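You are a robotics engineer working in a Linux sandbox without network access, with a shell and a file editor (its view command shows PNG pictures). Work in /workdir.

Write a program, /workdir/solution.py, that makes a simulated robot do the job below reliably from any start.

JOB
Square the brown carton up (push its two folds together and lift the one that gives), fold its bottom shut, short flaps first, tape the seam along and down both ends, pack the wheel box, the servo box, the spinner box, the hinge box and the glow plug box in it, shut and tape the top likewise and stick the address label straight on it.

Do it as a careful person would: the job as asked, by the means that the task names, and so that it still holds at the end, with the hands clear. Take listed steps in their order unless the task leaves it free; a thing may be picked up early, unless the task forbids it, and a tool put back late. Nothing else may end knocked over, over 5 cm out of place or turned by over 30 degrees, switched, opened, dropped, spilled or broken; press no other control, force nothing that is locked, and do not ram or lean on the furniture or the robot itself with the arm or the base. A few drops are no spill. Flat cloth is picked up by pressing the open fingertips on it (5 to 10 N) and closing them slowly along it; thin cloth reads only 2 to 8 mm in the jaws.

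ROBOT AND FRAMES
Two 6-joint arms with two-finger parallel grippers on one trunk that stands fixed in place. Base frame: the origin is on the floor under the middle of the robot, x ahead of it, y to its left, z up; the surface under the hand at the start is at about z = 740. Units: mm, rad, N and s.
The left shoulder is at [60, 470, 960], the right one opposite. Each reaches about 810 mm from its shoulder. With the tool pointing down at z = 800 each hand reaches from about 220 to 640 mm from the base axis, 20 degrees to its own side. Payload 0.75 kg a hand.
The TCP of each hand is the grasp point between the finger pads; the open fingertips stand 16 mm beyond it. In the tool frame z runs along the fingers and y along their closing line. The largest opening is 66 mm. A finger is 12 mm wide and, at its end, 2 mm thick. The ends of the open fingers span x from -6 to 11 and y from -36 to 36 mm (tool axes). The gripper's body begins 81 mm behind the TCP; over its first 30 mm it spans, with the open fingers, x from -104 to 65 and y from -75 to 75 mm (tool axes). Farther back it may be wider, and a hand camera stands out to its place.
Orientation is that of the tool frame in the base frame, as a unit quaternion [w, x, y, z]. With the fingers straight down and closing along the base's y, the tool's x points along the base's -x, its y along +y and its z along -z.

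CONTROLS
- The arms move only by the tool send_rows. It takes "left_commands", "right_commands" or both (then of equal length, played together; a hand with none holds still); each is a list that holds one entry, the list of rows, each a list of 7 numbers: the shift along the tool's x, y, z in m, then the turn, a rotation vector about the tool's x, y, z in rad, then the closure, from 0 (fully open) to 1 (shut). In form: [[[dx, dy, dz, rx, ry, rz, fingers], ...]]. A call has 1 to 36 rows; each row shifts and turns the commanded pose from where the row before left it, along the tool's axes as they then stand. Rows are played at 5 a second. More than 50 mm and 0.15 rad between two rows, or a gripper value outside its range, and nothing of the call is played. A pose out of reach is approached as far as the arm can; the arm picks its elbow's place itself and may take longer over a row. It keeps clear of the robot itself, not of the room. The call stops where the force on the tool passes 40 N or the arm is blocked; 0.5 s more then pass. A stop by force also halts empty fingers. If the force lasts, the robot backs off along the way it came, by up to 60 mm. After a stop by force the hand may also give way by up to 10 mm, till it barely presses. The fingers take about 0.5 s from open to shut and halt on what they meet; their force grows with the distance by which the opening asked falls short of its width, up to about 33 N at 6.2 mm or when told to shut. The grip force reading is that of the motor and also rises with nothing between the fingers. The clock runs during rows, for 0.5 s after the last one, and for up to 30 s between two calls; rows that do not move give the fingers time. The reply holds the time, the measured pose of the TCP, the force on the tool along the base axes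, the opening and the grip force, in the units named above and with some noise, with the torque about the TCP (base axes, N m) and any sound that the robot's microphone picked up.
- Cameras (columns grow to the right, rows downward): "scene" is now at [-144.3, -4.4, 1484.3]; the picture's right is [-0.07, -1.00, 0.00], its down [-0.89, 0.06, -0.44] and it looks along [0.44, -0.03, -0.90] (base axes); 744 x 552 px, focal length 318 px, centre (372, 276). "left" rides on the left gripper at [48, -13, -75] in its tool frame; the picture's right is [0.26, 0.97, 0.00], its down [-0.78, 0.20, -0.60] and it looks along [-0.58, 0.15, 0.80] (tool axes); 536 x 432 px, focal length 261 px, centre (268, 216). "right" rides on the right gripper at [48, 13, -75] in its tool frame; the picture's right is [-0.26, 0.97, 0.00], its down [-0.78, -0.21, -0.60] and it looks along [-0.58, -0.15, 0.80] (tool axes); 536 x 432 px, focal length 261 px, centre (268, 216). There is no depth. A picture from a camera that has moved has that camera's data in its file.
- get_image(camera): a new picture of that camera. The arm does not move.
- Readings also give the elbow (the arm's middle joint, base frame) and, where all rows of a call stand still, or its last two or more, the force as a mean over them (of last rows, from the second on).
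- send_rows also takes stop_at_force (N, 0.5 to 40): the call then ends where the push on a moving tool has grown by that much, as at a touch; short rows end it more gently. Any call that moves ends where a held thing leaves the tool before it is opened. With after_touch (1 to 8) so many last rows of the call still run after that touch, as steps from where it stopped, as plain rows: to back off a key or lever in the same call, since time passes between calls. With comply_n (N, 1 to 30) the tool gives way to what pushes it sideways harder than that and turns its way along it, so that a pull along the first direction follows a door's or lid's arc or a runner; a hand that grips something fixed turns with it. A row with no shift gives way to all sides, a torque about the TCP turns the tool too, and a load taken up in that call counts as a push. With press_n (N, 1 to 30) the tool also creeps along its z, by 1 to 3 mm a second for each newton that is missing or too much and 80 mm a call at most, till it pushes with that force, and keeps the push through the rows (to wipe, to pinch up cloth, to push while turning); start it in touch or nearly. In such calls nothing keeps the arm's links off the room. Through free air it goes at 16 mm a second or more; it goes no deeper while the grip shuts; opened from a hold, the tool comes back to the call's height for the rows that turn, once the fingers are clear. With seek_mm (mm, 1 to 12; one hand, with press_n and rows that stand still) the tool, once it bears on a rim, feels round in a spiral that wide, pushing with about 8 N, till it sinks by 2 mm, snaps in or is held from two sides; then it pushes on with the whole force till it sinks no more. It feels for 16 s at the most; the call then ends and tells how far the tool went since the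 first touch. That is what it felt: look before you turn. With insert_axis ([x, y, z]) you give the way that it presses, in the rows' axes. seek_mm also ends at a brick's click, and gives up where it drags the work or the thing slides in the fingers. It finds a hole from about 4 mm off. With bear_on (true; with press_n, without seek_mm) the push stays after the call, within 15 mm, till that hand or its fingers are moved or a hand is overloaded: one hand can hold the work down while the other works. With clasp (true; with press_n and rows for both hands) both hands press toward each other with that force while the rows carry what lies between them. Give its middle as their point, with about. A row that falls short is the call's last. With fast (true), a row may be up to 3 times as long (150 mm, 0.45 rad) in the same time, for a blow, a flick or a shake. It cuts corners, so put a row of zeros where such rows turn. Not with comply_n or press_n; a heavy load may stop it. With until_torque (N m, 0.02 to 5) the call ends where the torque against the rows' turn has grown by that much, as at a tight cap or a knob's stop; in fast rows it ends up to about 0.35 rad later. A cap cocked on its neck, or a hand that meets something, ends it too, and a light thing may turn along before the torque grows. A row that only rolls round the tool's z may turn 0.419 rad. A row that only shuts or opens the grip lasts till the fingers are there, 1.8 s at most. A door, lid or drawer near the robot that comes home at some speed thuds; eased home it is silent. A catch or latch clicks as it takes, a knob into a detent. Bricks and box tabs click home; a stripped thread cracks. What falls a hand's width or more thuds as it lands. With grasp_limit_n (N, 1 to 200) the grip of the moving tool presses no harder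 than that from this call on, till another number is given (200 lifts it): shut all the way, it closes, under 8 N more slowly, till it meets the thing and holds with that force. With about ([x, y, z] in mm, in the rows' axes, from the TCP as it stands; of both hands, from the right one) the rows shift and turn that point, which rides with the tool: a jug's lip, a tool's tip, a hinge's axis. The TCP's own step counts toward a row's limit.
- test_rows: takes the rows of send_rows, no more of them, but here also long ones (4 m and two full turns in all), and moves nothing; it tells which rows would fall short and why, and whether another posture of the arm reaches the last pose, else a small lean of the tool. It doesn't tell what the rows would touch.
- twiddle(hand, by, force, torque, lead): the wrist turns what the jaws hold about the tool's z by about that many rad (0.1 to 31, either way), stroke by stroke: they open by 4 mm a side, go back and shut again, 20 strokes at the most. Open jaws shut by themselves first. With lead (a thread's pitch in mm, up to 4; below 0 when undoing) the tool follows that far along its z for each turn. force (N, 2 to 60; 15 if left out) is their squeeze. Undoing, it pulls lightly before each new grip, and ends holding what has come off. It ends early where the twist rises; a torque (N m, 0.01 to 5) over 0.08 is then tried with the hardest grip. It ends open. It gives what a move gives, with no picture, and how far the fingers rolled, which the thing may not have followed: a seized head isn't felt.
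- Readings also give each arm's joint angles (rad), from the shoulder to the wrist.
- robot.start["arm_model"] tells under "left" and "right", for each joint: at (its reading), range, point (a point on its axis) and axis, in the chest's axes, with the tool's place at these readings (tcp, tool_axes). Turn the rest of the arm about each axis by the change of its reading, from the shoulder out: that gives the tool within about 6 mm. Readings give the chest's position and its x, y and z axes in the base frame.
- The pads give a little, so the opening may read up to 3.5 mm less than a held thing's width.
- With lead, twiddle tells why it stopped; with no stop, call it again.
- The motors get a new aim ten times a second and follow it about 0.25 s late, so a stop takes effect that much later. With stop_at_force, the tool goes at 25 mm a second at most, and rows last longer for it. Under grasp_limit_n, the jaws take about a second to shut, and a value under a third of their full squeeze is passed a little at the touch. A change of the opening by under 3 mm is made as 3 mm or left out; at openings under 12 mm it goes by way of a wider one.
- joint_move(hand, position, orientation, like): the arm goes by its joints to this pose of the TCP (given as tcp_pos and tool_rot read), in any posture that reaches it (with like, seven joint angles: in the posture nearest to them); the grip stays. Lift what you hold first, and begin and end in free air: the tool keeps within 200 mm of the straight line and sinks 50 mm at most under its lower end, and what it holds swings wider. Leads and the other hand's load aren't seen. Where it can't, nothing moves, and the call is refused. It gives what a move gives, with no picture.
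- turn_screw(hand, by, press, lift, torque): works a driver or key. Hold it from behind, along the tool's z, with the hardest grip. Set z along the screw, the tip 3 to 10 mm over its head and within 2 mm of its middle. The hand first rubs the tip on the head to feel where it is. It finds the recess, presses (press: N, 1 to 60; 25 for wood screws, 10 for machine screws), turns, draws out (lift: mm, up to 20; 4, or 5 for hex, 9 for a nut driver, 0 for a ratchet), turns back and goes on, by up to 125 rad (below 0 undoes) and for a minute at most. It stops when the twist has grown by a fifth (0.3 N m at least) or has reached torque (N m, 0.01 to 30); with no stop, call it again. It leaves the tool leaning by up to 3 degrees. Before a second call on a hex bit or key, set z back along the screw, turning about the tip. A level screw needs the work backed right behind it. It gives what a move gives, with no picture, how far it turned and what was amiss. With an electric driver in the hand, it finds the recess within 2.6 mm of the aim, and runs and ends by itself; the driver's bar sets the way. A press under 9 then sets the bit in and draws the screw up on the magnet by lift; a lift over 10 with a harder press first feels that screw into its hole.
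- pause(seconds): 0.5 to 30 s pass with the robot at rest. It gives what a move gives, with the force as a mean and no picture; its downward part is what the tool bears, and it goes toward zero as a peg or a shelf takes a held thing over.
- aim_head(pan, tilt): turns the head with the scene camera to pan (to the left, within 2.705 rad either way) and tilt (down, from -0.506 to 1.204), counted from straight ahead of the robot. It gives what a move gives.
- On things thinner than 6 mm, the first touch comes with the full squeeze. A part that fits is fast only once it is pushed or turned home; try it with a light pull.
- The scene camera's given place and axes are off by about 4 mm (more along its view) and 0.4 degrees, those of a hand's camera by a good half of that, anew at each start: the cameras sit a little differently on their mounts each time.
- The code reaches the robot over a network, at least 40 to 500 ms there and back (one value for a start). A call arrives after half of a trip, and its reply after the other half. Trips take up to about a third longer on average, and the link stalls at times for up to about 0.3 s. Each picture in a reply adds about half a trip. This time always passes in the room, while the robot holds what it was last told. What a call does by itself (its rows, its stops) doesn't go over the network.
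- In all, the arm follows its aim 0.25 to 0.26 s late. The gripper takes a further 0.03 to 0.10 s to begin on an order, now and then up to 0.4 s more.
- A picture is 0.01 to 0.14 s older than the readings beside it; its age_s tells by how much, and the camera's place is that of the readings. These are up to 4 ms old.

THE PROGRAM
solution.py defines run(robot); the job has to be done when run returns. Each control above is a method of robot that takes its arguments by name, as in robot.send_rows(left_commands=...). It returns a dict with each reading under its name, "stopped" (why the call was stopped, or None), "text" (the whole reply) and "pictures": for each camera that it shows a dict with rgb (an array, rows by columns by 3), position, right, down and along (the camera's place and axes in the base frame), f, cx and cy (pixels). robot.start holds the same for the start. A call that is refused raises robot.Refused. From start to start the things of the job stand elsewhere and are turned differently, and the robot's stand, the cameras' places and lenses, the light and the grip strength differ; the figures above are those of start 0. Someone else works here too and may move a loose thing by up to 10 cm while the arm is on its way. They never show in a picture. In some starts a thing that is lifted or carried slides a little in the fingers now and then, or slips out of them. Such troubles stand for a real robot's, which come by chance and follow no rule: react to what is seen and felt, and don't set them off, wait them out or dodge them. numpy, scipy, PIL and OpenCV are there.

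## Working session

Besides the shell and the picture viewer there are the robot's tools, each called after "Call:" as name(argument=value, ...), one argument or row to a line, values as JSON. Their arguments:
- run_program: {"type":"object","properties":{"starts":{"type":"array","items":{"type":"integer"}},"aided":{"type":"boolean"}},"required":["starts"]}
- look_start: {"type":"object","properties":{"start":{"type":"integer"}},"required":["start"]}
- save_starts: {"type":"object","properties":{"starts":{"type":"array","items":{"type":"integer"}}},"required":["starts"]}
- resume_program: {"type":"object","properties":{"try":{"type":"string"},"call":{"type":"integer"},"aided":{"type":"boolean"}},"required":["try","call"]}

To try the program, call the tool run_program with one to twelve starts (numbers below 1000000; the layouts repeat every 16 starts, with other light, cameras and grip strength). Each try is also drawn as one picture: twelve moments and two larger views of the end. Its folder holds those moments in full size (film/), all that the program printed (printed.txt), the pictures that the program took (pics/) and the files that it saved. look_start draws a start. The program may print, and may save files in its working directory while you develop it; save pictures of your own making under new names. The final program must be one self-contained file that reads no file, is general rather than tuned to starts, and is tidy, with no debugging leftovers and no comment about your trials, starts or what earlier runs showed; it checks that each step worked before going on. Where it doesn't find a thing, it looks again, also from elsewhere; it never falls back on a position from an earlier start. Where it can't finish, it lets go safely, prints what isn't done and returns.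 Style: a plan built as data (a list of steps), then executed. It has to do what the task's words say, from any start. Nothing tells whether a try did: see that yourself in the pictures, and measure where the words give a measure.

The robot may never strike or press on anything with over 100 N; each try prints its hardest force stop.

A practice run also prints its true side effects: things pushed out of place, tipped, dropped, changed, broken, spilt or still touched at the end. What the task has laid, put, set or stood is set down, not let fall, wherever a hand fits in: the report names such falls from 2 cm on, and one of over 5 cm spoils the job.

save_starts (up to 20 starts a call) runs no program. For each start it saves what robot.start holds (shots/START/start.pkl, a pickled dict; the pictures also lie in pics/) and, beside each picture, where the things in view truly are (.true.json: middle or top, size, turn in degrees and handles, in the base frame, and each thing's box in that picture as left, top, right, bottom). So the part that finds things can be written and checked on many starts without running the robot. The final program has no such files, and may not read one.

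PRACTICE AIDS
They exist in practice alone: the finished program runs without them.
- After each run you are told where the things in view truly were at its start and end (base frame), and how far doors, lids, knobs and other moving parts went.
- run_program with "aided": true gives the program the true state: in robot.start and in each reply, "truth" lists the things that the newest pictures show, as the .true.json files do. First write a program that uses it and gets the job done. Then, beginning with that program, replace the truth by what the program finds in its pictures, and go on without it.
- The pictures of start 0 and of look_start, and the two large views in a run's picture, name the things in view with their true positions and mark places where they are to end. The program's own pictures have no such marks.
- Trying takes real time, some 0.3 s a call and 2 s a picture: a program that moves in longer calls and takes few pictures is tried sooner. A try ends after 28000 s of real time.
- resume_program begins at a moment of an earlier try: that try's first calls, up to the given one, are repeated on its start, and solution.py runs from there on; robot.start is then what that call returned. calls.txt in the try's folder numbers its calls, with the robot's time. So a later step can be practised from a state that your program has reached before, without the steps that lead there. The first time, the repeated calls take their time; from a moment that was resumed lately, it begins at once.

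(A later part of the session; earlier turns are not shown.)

View /workdir/v/a.png

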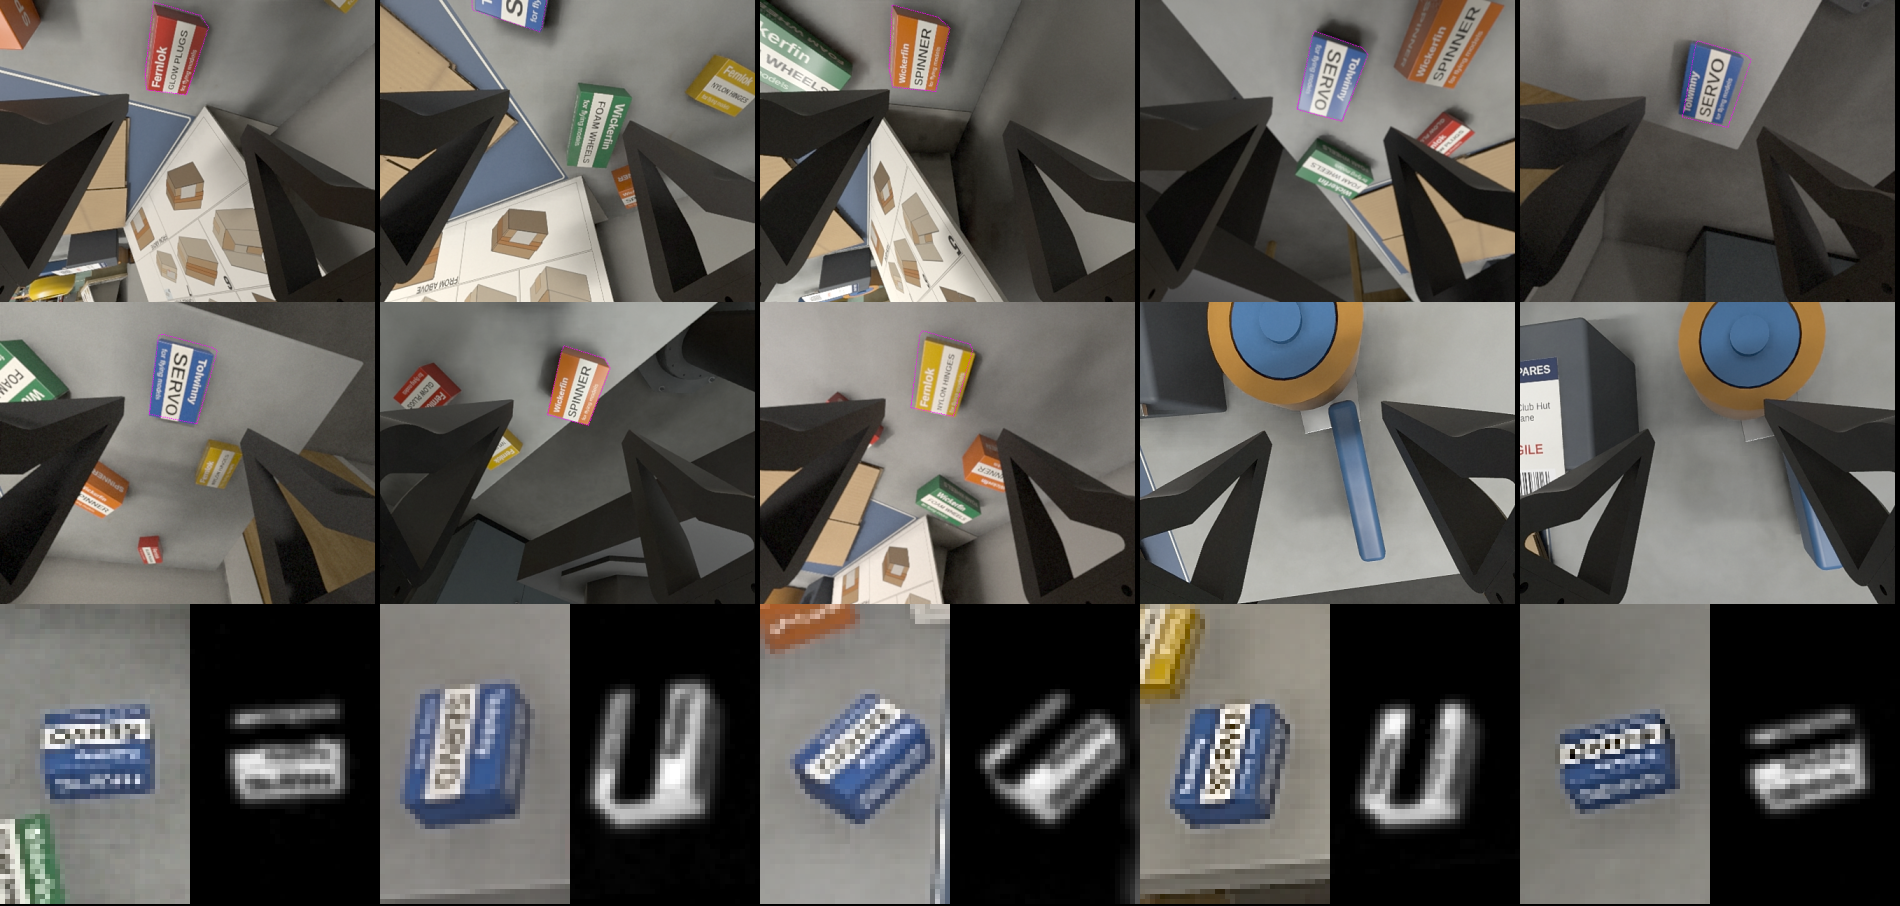

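```bash
cd /workdir; ls; ls src dev tools; wc -l src/* dev/*.py
```

```text
dev
pics
runs
shots
solution.py
src
start0
tools
v
dev:
base0.py
cal2v.py
cal_start2.py
core.py
e10.py
e11.py
e12.py
e13.py
e14.py
e15.py
e16.py
e17.py
e18.py
e19.py
e2.py
e20.py
e21.py
e22.py
e23.py
e24.py
e25.py
e26.py
e27.py
e28.py
e29.py
e3.py
e30.py
e4.py
e5.py
e6.py
e7.py
e8.py
e9.py
harness.py
lib1.py
lib2.py
r1.py
r2.py
r3.py
r4.py

src:
10_core.py
20_sight.py
30_finders.py

tools:
build.py
cal.py
cal2.py
dry.py
dump.py
fric.py
geo.py
last
lay.py
mont.py
off.py
rect.py
show
surv.py
t1.py
t2.py
t3.py
views.py
   462 src/10_core.py
   341 src/20_sight.py
   113 src/30_finders.py
    41 dev/base0.py
     1 dev/cal2v.py
     4 dev/cal_start2.py
   120 dev/core.py
    21 dev/e10.py
    65 dev/e11.py
    41 dev/e12.py
    29 dev/e13.py
    39 dev/e14.py
    26 dev/e15.py
    37 dev/e16.py
    42 dev/e17.py
    13 dev/e18.py
    15 dev/e19.py
    12 dev/e2.py
    13 dev/e20.py
    19 dev/e21.py
    20 dev/e22.py
    20 dev/e23.py
    10 dev/e24.py
    21 dev/e25.py
    20 dev/e26.py
    16 dev/e27.py
    17 dev/e28.py
    23 dev/e29.py
    17 dev/e3.py
    38 dev/e30.py
    20 dev/e4.py
    15 dev/e5.py
    13 dev/e6.py
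    24 dev/e7.py
    22 dev/e8.py
    30 dev/e9.py
    72 dev/harness.py
    16 dev/lib1.py
    55 dev/lib2.py
    32 dev/r1.py
     8 dev/r2.py
    21 dev/r3.py
    16 dev/r4.py
  2000 total
```

```bash
cd /workdir; cat src/10_core.py
```

```text
import cv2
import numpy as np
from scipy.optimize import least_squares
from scipy.spatial import cKDTree
from scipy.spatial.transform import Rotation

# Lengths are in mm, angles in rad unless a name or call says degrees. A pose is a 4x4 matrix.

PI = np.pi
X, Y, Z = np.eye(3)
rad, deg = np.radians, np.degrees
norm = np.linalg.norm

BENCH = 740.0


class Trouble(Exception):
    """A step cannot be carried out or has not worked."""


# ---------------------------------------------------------------- geometry

def vec(*values):
    return np.array(values, float)


def unit(v):
    return np.asarray(v, float) / norm(v)


def wrap(angle, period=2 * PI):
    return (angle + period / 2) % period - period / 2


def rot(turn):
    return cv2.Rodrigues(np.asarray(turn, float))[0]


def rot_x(a):
    c, s = np.cos(a), np.sin(a)
    return np.array([[1, 0, 0], [0, c, -s], [0, s, c]])


def rot_y(a):
    c, s = np.cos(a), np.sin(a)
    return np.array([[c, 0, s], [0, 1, 0], [-s, 0, c]])


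def rot_z(a):
    c, s = np.cos(a), np.sin(a)
    return np.array([[c, -s, 0], [s, c, 0], [0, 0, 1]])


def turn_of(matrix):
    return Rotation.from_matrix(matrix[:3, :3]).as_rotvec()


def pose(place=(0, 0, 0), axes=np.eye(3)):
    result = np.eye(4)
    result[:3, :3], result[:3, 3] = axes, place
    return result


def inverse(p):
    return pose(-p[:3, :3].T @ p[:3, 3], p[:3, :3].T)


def apply(p, points):
    return np.asarray(points, float) @ p[:3, :3].T + p[:3, 3]


def shifted(p, by):
    return pose(p[:3, 3] + by, p[:3, :3])


def turned(p, turn, about):
    return pose(about, rot(turn)) @ pose(-np.asarray(about, float)) @ p


def blend(a, b, share):
    return pose(a[:3, 3] + share * (b[:3, 3] - a[:3, 3]), a[:3, :3] @ rot(share * turn_of(inverse(a) @ b)))


def gap(a, b):
    """Distance and angle between two poses."""
    return norm(a[:3, 3] - b[:3, 3]), norm(turn_of(inverse(a) @ b))


def between(keys, parts=4):
    """Rows of numbers in even steps from each key row to the next."""
    keys = np.array(keys, float)
    return [keys[0]] + [a + (b - a) * (k + 1) / parts for a, b in zip(keys, keys[1:]) for k in range(parts)]


def heading(angle):
    return vec(np.cos(angle), np.sin(angle), 0)


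def yaw_of(v):
    return np.arctan2(v[1], v[0])


def tool_axes(along, x=None, y=None):
    """Tool axes with the fingers along a direction, and its x or its y as near as can be to a given one."""
    z = unit(along)
    x = unit(np.cross(y, z)) if x is None else unit(x - z * (x @ z))
    return np.column_stack([x, np.cross(z, x), z])


def tool_at(point, axes, tip=(0, 0, 0)):
    """The tool pose that puts a point of the tool (given in its own frame) at a point in the room."""
    return pose(point - axes @ np.asarray(tip, float), axes)


def spins(angles, axis):
    """Rotation matrices about one base axis, for an array of angles."""
    i, j = (axis + 1) % 3, (axis + 2) % 3
    m = np.zeros(angles.shape + (3, 3))
    m[..., axis, axis], m[..., i, i], m[..., j, j] = 1, np.cos(angles), np.cos(angles)
    m[..., j, i], m[..., i, j] = np.sin(angles), -np.sin(angles)
    return m


def box_distance(frame, half, points):
    """Signed distance of points from a box."""
    beyond = np.abs(apply(inverse(frame), points)) - half
    return norm(np.maximum(beyond, 0), axis=-1) + np.minimum(beyond.max(-1), 0)


def block(low, high, frame=np.eye(4)):
    """A box as its frame and half sizes, from two opposite corners in some frame."""
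    return frame @ pose((vec(*high) + low) / 2), (vec(*high) - low) / 2


# ---------------------------------------------------------------- one arm

STAND = block((-420, -900, 0), (178, 900, 833))
UPPER_ARM, FOREARM, HAND = vec(59.55, 0, 300), 300.0, 199.75
JOINT_LOW = vec(-3.054, -1.815, 0.035, -3.054, -1.832, -3.054)
JOINT_HIGH = vec(3.054, 1.221, 3.106, 3.054, 2.199, 3.054)
FULL_OPENING = 66.0


def hand_balls(width):
    """Balls (x, y, z, radius in the tool frame) that cover a hand."""
    fingers = [(2, side * (width / 2 + out), z, radius) for side in (1, -1)
               for out, z, radius in ((1, 11, 9), (5, -8, 14), (10, -33, 20), (14, -61, 27))]
    rail = [(x, y, -96, 25) for x in (-12, 17) for y in (-57, -19, 19, 57)]
    cameras = [(-82, 0, -112, 40), (-45, 0, -120, 26), (48, 0, -85, 28)]
    return np.array(fingers + rail + cameras + [(0, 0, z, 42) for z in (-135, -170, -200)], float)


class Arm:
    """Kinematics, calibration and friction model of one arm. Joint vectors are as the motors read them."""

    def __init__(self, side, start):
        self.side = side
        self.sign = 1 if side == 'right' else -1
        self.shoulder = vec(*start['arm_model'][side]['point'][1]) + vec(*start['chest position']).round()
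        self.errors = np.zeros(18)  # joint zeros (6), base shift and turn (6), camera shift and turn (6)
        self.take(start)
        self.restart()
        self.closure = 0.0
        self.load = np.zeros((0, 4))  # balls that cover what the hand carries

    def take(self, reply):
        w, x, y, z = reply[self.side + '_tool_rot']
        self.read_pose = pose(reply[self.side + '_tcp_pos'], Rotation.from_quat([x, y, z, w]).as_matrix())
        self.joints = np.delete(reply[self.side + '_joint angles'], 2)
        self.force = vec(*reply[self.side + '_ft_force'])
        self.width = reply[self.side + '_width']

    def restart(self):
        """The commanded pose has become the measured one."""
        self.commanded = self.read_pose.copy()
        self.aim = self.joints.copy()
        self.lean = np.zeros(6)
        self.trim = np.zeros(6)

    def chain(self, q):
        """Elbow, wrist and tool pose of the ideal arm."""
        s = self.sign
        upper = rot_z(s * q[0]) @ rot_y(q[1])
        fore = upper @ rot_y(q[2])
        elbow = self.shoulder + upper @ UPPER_ARM
        wrist = elbow + FOREARM * fore[:, 2]
        axes = fore @ rot_z(s * q[3]) @ rot_y(q[4]) @ rot_z(s * q[5])
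        return elbow, wrist, pose(wrist + HAND * axes[:, 2], axes)

    def ideal(self, q):
        return self.chain(q)[2]

    def balls(self, q):
        """Centres and radii of balls that cover the arm and its load, for an array of joint vectors."""
        q, s = q + self.errors[:6], self.sign
        upper = spins(s * q[..., 0], 2) @ spins(q[..., 1], 1)
        fore = upper @ spins(q[..., 2], 1)
        axes = fore @ spins(s * q[..., 3], 2) @ spins(q[..., 4], 1) @ spins(s * q[..., 5], 2)
        above = self.shoulder + vec(0.5, 0.75, 1)[:, None] * (upper @ UPPER_ARM)[..., None, :]
        links = above[..., -1:, :] + np.linspace(60, FOREARM, 5)[:, None] * fore[..., None, :, 2]
        hand = np.vstack([hand_balls(self.width), self.load])
        held = links[..., -1:, :] + (hand[:, :3] + HAND * Z) @ np.swapaxes(axes, -1, -2)
        centres = apply(self.base_error(self.errors), np.concatenate([above, links, held], -2))
        return centres, np.r_[[48] * 3, [40] * 5, hand[:, 3]]

    def base_error(self, errors):
        return shifted(turned(np.eye(4), errors[9:12], self.shoulder), errors[6:9])

    def true(self, q, errors=None):
        errors = self.errors if errors is None else errors
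        return self.base_error(errors) @ self.ideal(q + errors[:6])

    @property
    def at(self):
        """Where the tool truly is."""
        return self.true(self.joints) @ inverse(self.ideal(self.joints)) @ self.read_pose

    @property
    def goal(self):
        """Where the tool is meant to be."""
        return self.true(self.aim)

    def postures(self, target):
        """The joint vectors (wrist bent one way or the other) that put the tool at a true pose."""
        p, s = inverse(self.base_error(self.errors)) @ target, self.sign
        w = p[:3, 3] - HAND * p[:3, 2] - self.shoulder
        upper = norm(UPPER_ARM)
        cosine = (w @ w - upper ** 2 - FOREARM ** 2) / (2 * upper * FOREARM)
        if abs(cosine) > 0.995:
            return []
        bend, kink = np.arccos(cosine), np.arctan2(UPPER_ARM[0], UPPER_ARM[2])
        slope = np.arctan2(np.hypot(w[0], w[1]), w[2])
        lift = slope - np.arctan2(FOREARM * np.sin(bend), upper + FOREARM * np.cos(bend)) - kink
        m = (rot_z(yaw_of(w)) @ rot_y(lift + bend + kink)).T @ p[:3, :3]
        return [vec(s * yaw_of(w), lift, bend + kink, s * np.arctan2(k * m[1, 2], k * m[0, 2]),
                    k * np.arccos(np.clip(m[2, 2], -1, 1)), s * np.arctan2(k * m[2, 1], -k * m[2, 0]))
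                - self.errors[:6] for k in (1, -1)]

    @staticmethod
    def slack(q):
        return min((q - JOINT_LOW).min(), (JOINT_HIGH - q).min())

    def follow(self, poses, q=None):
        """The joints along a run of true poses, or None where the arm cannot follow it."""
        q, track = self.aim if q is None else q, []
        for p in poses:
            options = [q + wrap(option - q) for option in self.postures(p)]
            if not options:
                return None
            q = min(options, key=lambda option: np.abs(option - q).sum())
            if self.slack(q) < 0.02:
                return None
            track.append(q)
        return track

    def rate(self, poses):
        """How awkward a run of true poses is for the arm, and the joints from which it goes best (or None)."""
        dense = poses[:1] + [blend(a, b, k / 4) for a, b in zip(poses, poses[1:]) for k in range(1, 5)]
        best, least = None, np.inf
        for q in self.postures(poses[0]):
            track = self.follow(dense, wrap(q))
            if track:
                travel = np.abs(np.diff([self.aim] + track, axis=0)).sum()
                straightest = np.abs(np.array(track)[:, 4]).min()
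                cost = travel + 40 * max(0, 0.25 - min(map(self.slack, track))) + 30 * max(0, 0.3 - straightest)
                if cost < least:
                    best, least = track[0], cost
        return least, best

    def posture_for(self, poses):
        return self.rate(poses)[1]

    def easiest(self, runs):
        """Of several runs of true poses, the one that suits the arm best."""
        costs = [self.rate(poses)[0] for poses in runs]
        if min(costs) == np.inf:
            raise Trouble(f'the {self.side} arm cannot follow a path from {runs[0][0][:3, 3].round()}')
        return runs[int(np.argmin(costs))]

    def command_for(self, q):
        """Aims at these joints; returns the joints to command, given that each trails by its friction."""
        self.lean = np.clip(self.lean + (q - self.aim) / 0.0015, -1, 1)
        self.aim = q
        reach = norm((self.chain(q)[1] - self.shoulder)[:2])
        rising = vec(-3, 2, 0, -3, -2, -4)
        falling = vec(2, 18 + 0.048 * reach, 15, 4, 4.5, 2)
        lag = (rising + falling + self.lean * (rising - falling)) / 2000
        return np.clip(q - lag - self.trim, JOINT_LOW + 0.004, JOINT_HIGH - 0.004)


# ---------------------------------------------------------------- both arms and the head

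ROW_TIME, ROWS_PER_CALL = 0.2, 36
MARGIN = 25.0


def closure_for(width):
    return float(np.clip(1 - width / FULL_OPENING, 0, 1))


class Body:
    """Moves the arms to true poses."""

    def __init__(self, robot):
        self.robot = robot
        self.reply = robot.start
        self.left, self.right = Arm('left', robot.start), Arm('right', robot.start)
        self.arms = (self.left, self.right)
        self.obstacles = {'bench and low things': (pose((400, 0, 0)), vec(900, 1500, BENCH + 50)),
                          'own stand': STAND,
                          'own head': (pose((-190, 0, 1100)), vec(130, 150, 500))}

    def call(self, control, **arguments):
        reply = getattr(self.robot, control)(**arguments)
        if 'left_tcp_pos' in reply:
            self.reply = reply
            for arm in self.arms:
                arm.take(reply)
        return reply

    def anchor(self, arm):
        """Makes the commanded pose known again, with the hand in free air."""
        target = arm.ideal(arm.joints - vec(0, 0.015, 0.005, 0, 0, 0))
        x, y, z, w = Rotation.from_matrix(target[:3, :3]).as_quat().tolist()
        try:
            self.call('joint_move', hand=arm.side, position=target[:3, 3].tolist(), orientation=[w, x, y, z],
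                      like=np.insert(arm.joints, 2, 0).tolist())
        except self.robot.Refused:
            return
        arm.restart()
        arm.commanded = target

    def play(self, tracks, widths=None, **options):
        """Plays joint tracks, one entry a row. Returns why it was stopped, or None."""
        count = max(len(track) for track in tracks.values())
        poses, closures = {}, {}
        for arm, track in tracks.items():
            track = list(track) + [track[-1]] * (count - len(track))
            poses[arm] = [arm.commanded] + [arm.ideal(arm.command_for(q)) for q in track]
            width = (widths or {}).get(arm)
            closures[arm] = ([arm.closure] * count if width is None else
                             [closure_for(w) for w in np.broadcast_to(width, count)])
        rows = {arm: [] for arm in tracks}
        for i in range(count):
            steps = [gap(p[i], p[i + 1]) for p in poses.values()]
            parts = int(max(max(d / 49, a / 0.147) for d, a in steps)) + 1
            for arm, p in poses.items():
                for k in range(parts):
                    step = inverse(blend(p[i], p[i + 1], k / parts)) @ blend(p[i], p[i + 1], (k + 1) / parts)
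                    rows[arm].append([*(step[:3, 3] / 1000).tolist(), *turn_of(step).tolist(), closures[arm][i]])
        for arm in tracks:
            arm.commanded, arm.closure = poses[arm][-1], closures[arm][-1]
        for first in range(0, len(rows[arm]), ROWS_PER_CALL):
            commands = {arm.side + '_commands': [rows[arm][first:first + ROWS_PER_CALL]] for arm in tracks}
            reply = self.call('send_rows', **commands, **options)
            stop = reply['stopped'] or next((key for key in reply if 'out of reach' in key), None)
            if stop:
                for arm in tracks:
                    arm.restart()
                return stop
        return None

    def lines(self, routes, speed, turning):
        """Joint tracks along straight lines through the poses of each route, the arms keeping step,
        and how many legs of the routes are done after each row."""
        routes = {arm: [arm.goal] + (route if isinstance(route, list) else [route]) for arm, route in routes.items()}
        poses, done = {arm: [] for arm in routes}, []
        for i in range(max(len(route) for route in routes.values()) - 1):
            legs = {arm: (route[min(i, len(route) - 1)], route[min(i + 1, len(route) - 1)])
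                    for arm, route in routes.items()}
            time = max(max(d / speed, a / turning) for d, a in (gap(*leg) for leg in legs.values()))
            count = max(1, int(np.ceil(time / ROW_TIME - 0.05)))
            done += [i + (k + 1) / count for k in range(count)]
            for arm, leg in legs.items():
                poses[arm] += [blend(*leg, (k + 1) / count) for k in range(count)]
        tracks = {arm: arm.follow(poses[arm]) for arm in routes}
        for arm, track in tracks.items():
            if track is None:
                raise Trouble(f'the {arm.side} arm cannot reach {routes[arm][-1][:3, 3].round()}')
        return tracks, done

    def move(self, routes, speed=150, turning=0.65, widths=None, dwell=0, **options):
        """Follows routes of true poses. A hand's width is one number, or one for each pose of its route."""
        tracks, done = self.lines(routes, speed, turning)
        widths = {arm: np.interp(done + done[-1:] * dwell, 1 + np.arange(np.size(w)), np.ravel(w))
                  for arm, w in (widths or {}).items()}
        return self.play({arm: track + [track[-1]] * dwell for arm, track in tracks.items()}, widths, **options)

    def clearance(self, arm, q, others):
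        """How near the arm comes to the obstacles and to the other arm's postures, for an array of joint vectors."""
        centres, radii = arm.balls(q)
        nearest = np.min([box_distance(*box, centres) for box in self.obstacles.values()], axis=0)
        other = self.left if arm is self.right else self.right
        far_centres, far_radii = other.balls(np.array(others))
        spans, which = cKDTree(far_centres.reshape(-1, 3)).query(centres, distance_upper_bound=150)
        nearest = np.minimum(nearest, spans - np.take(far_radii, which, mode='wrap'))
        return (nearest - radii).min(-1)

    def detour(self, arm, end, others):
        """A short, smooth curve of joint vectors to the end that keeps clear of everything known."""
        s = np.linspace(0, 1, 41)[:, None]
        straight = arm.aim + s * (end - arm.aim)
        bumps = np.hstack([3 * s * (1 - s) ** 2, 3 * s ** 2 * (1 - s)])
        ends = self.clearance(arm, straight[[0, -1]], others)
        wanted = np.minimum(MARGIN, np.minimum(ends[0] + 150 * s, ends[1] + 150 * (1 - s))).ravel()

        def judge(bends):
            curves = straight + bumps @ bends
            short = np.maximum(0, wanted - self.clearance(arm, curves, others))
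            beyond = np.maximum(0, np.maximum(JOINT_LOW + 0.02 - curves, curves - JOINT_HIGH + 0.02))
            length = norm(np.diff(curves, axis=1) * (2, 2, 1.5, 1, 1, 1), axis=2).sum(1)
            return length + 0.03 * short.sum(1) + 0.1 * short.max(1) + 50 * beyond.sum((1, 2)), short.max(1)

        dice = np.random.default_rng(0)
        best = np.zeros((2, 6))
        for spread in (0.5, 0.9, 1.3):
            if judge(best[None])[1][0] < 6:
                return straight + bumps @ best
            middle, scatter = np.tile(vec(0, -0.3, -0.1, 0, 0, 0), (2, 1)), np.full((2, 6), spread)
            for _ in range(12):
                bends = np.concatenate([[best], middle + scatter * dice.normal(size=(47, 2, 6))])
                elite = bends[np.argsort(judge(bends)[0])[:8]]
                best, middle, scatter = elite[0], elite.mean(0), 0.5 * scatter + 0.5 * elite.std(0)
        if judge(best[None])[1][0] > MARGIN - 4:
            raise Trouble(f'the {arm.side} arm finds no free way to {arm.true(end)[:3, 3].round()}')
        return straight + bumps @ best

    def swing(self, targets, widths=None, speed=220, turning=0.7):
        """Goes through free air to a joint vector, or to the first of a run of true poses."""
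        ends = {}
        for arm, target in targets.items():
            ends[arm] = arm.posture_for(target) if isinstance(target, list) else target
            if ends[arm] is None:
                raise Trouble(f'the {arm.side} arm cannot follow a path from {target[0][:3, 3].round()}')
        tracks = {}
        for arm, end in ends.items():
            other = self.left if arm is self.right else self.right
            curve = self.detour(arm, end, tracks.get(other, [other.aim, ends.get(other, other.aim)]))
            poses = [arm.ideal(q) for q in curve]
            steps = np.array([gap(a, b) for a, b in zip(poses, poses[1:])]) / (speed, turning)
            times = np.maximum(steps.max(1), np.abs(np.diff(curve, axis=0)).max(1) / (1.7 * turning))
            clock = np.r_[0, np.cumsum(times + 1e-6)]
            ticks = np.linspace(0, clock[-1], int(np.ceil(clock[-1] / ROW_TIME)) + 1)[1:]
            tracks[arm] = list(np.column_stack([np.interp(ticks, clock, joint) for joint in curve.T]))
        return self.play(tracks, widths)

    def settle(self, *arms, within=1.2, tries=3):
        """Works off what is left between where the hands are and where they are meant to be."""
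        for _ in range(tries):
            off = [arm for arm in arms if gap(arm.at, arm.goal)[0] > within]
            if not off:
                return
            for arm in off:
                miss = arm.joints - arm.aim
                moved = np.abs(miss) > 0.0012
                same_way = moved & (np.sign(-miss) == np.sign(arm.lean))
                arm.trim = np.clip(arm.trim + np.where(same_way, miss, 0), -0.06, 0.06)
                arm.lean = np.where(moved, np.sign(-miss), arm.lean)
            self.play({arm: [arm.aim] * 2 for arm in off})

    def grip(self, widths, rows=4, **options):
        return self.play({arm: [arm.aim] * rows for arm in widths}, widths, **options)
```

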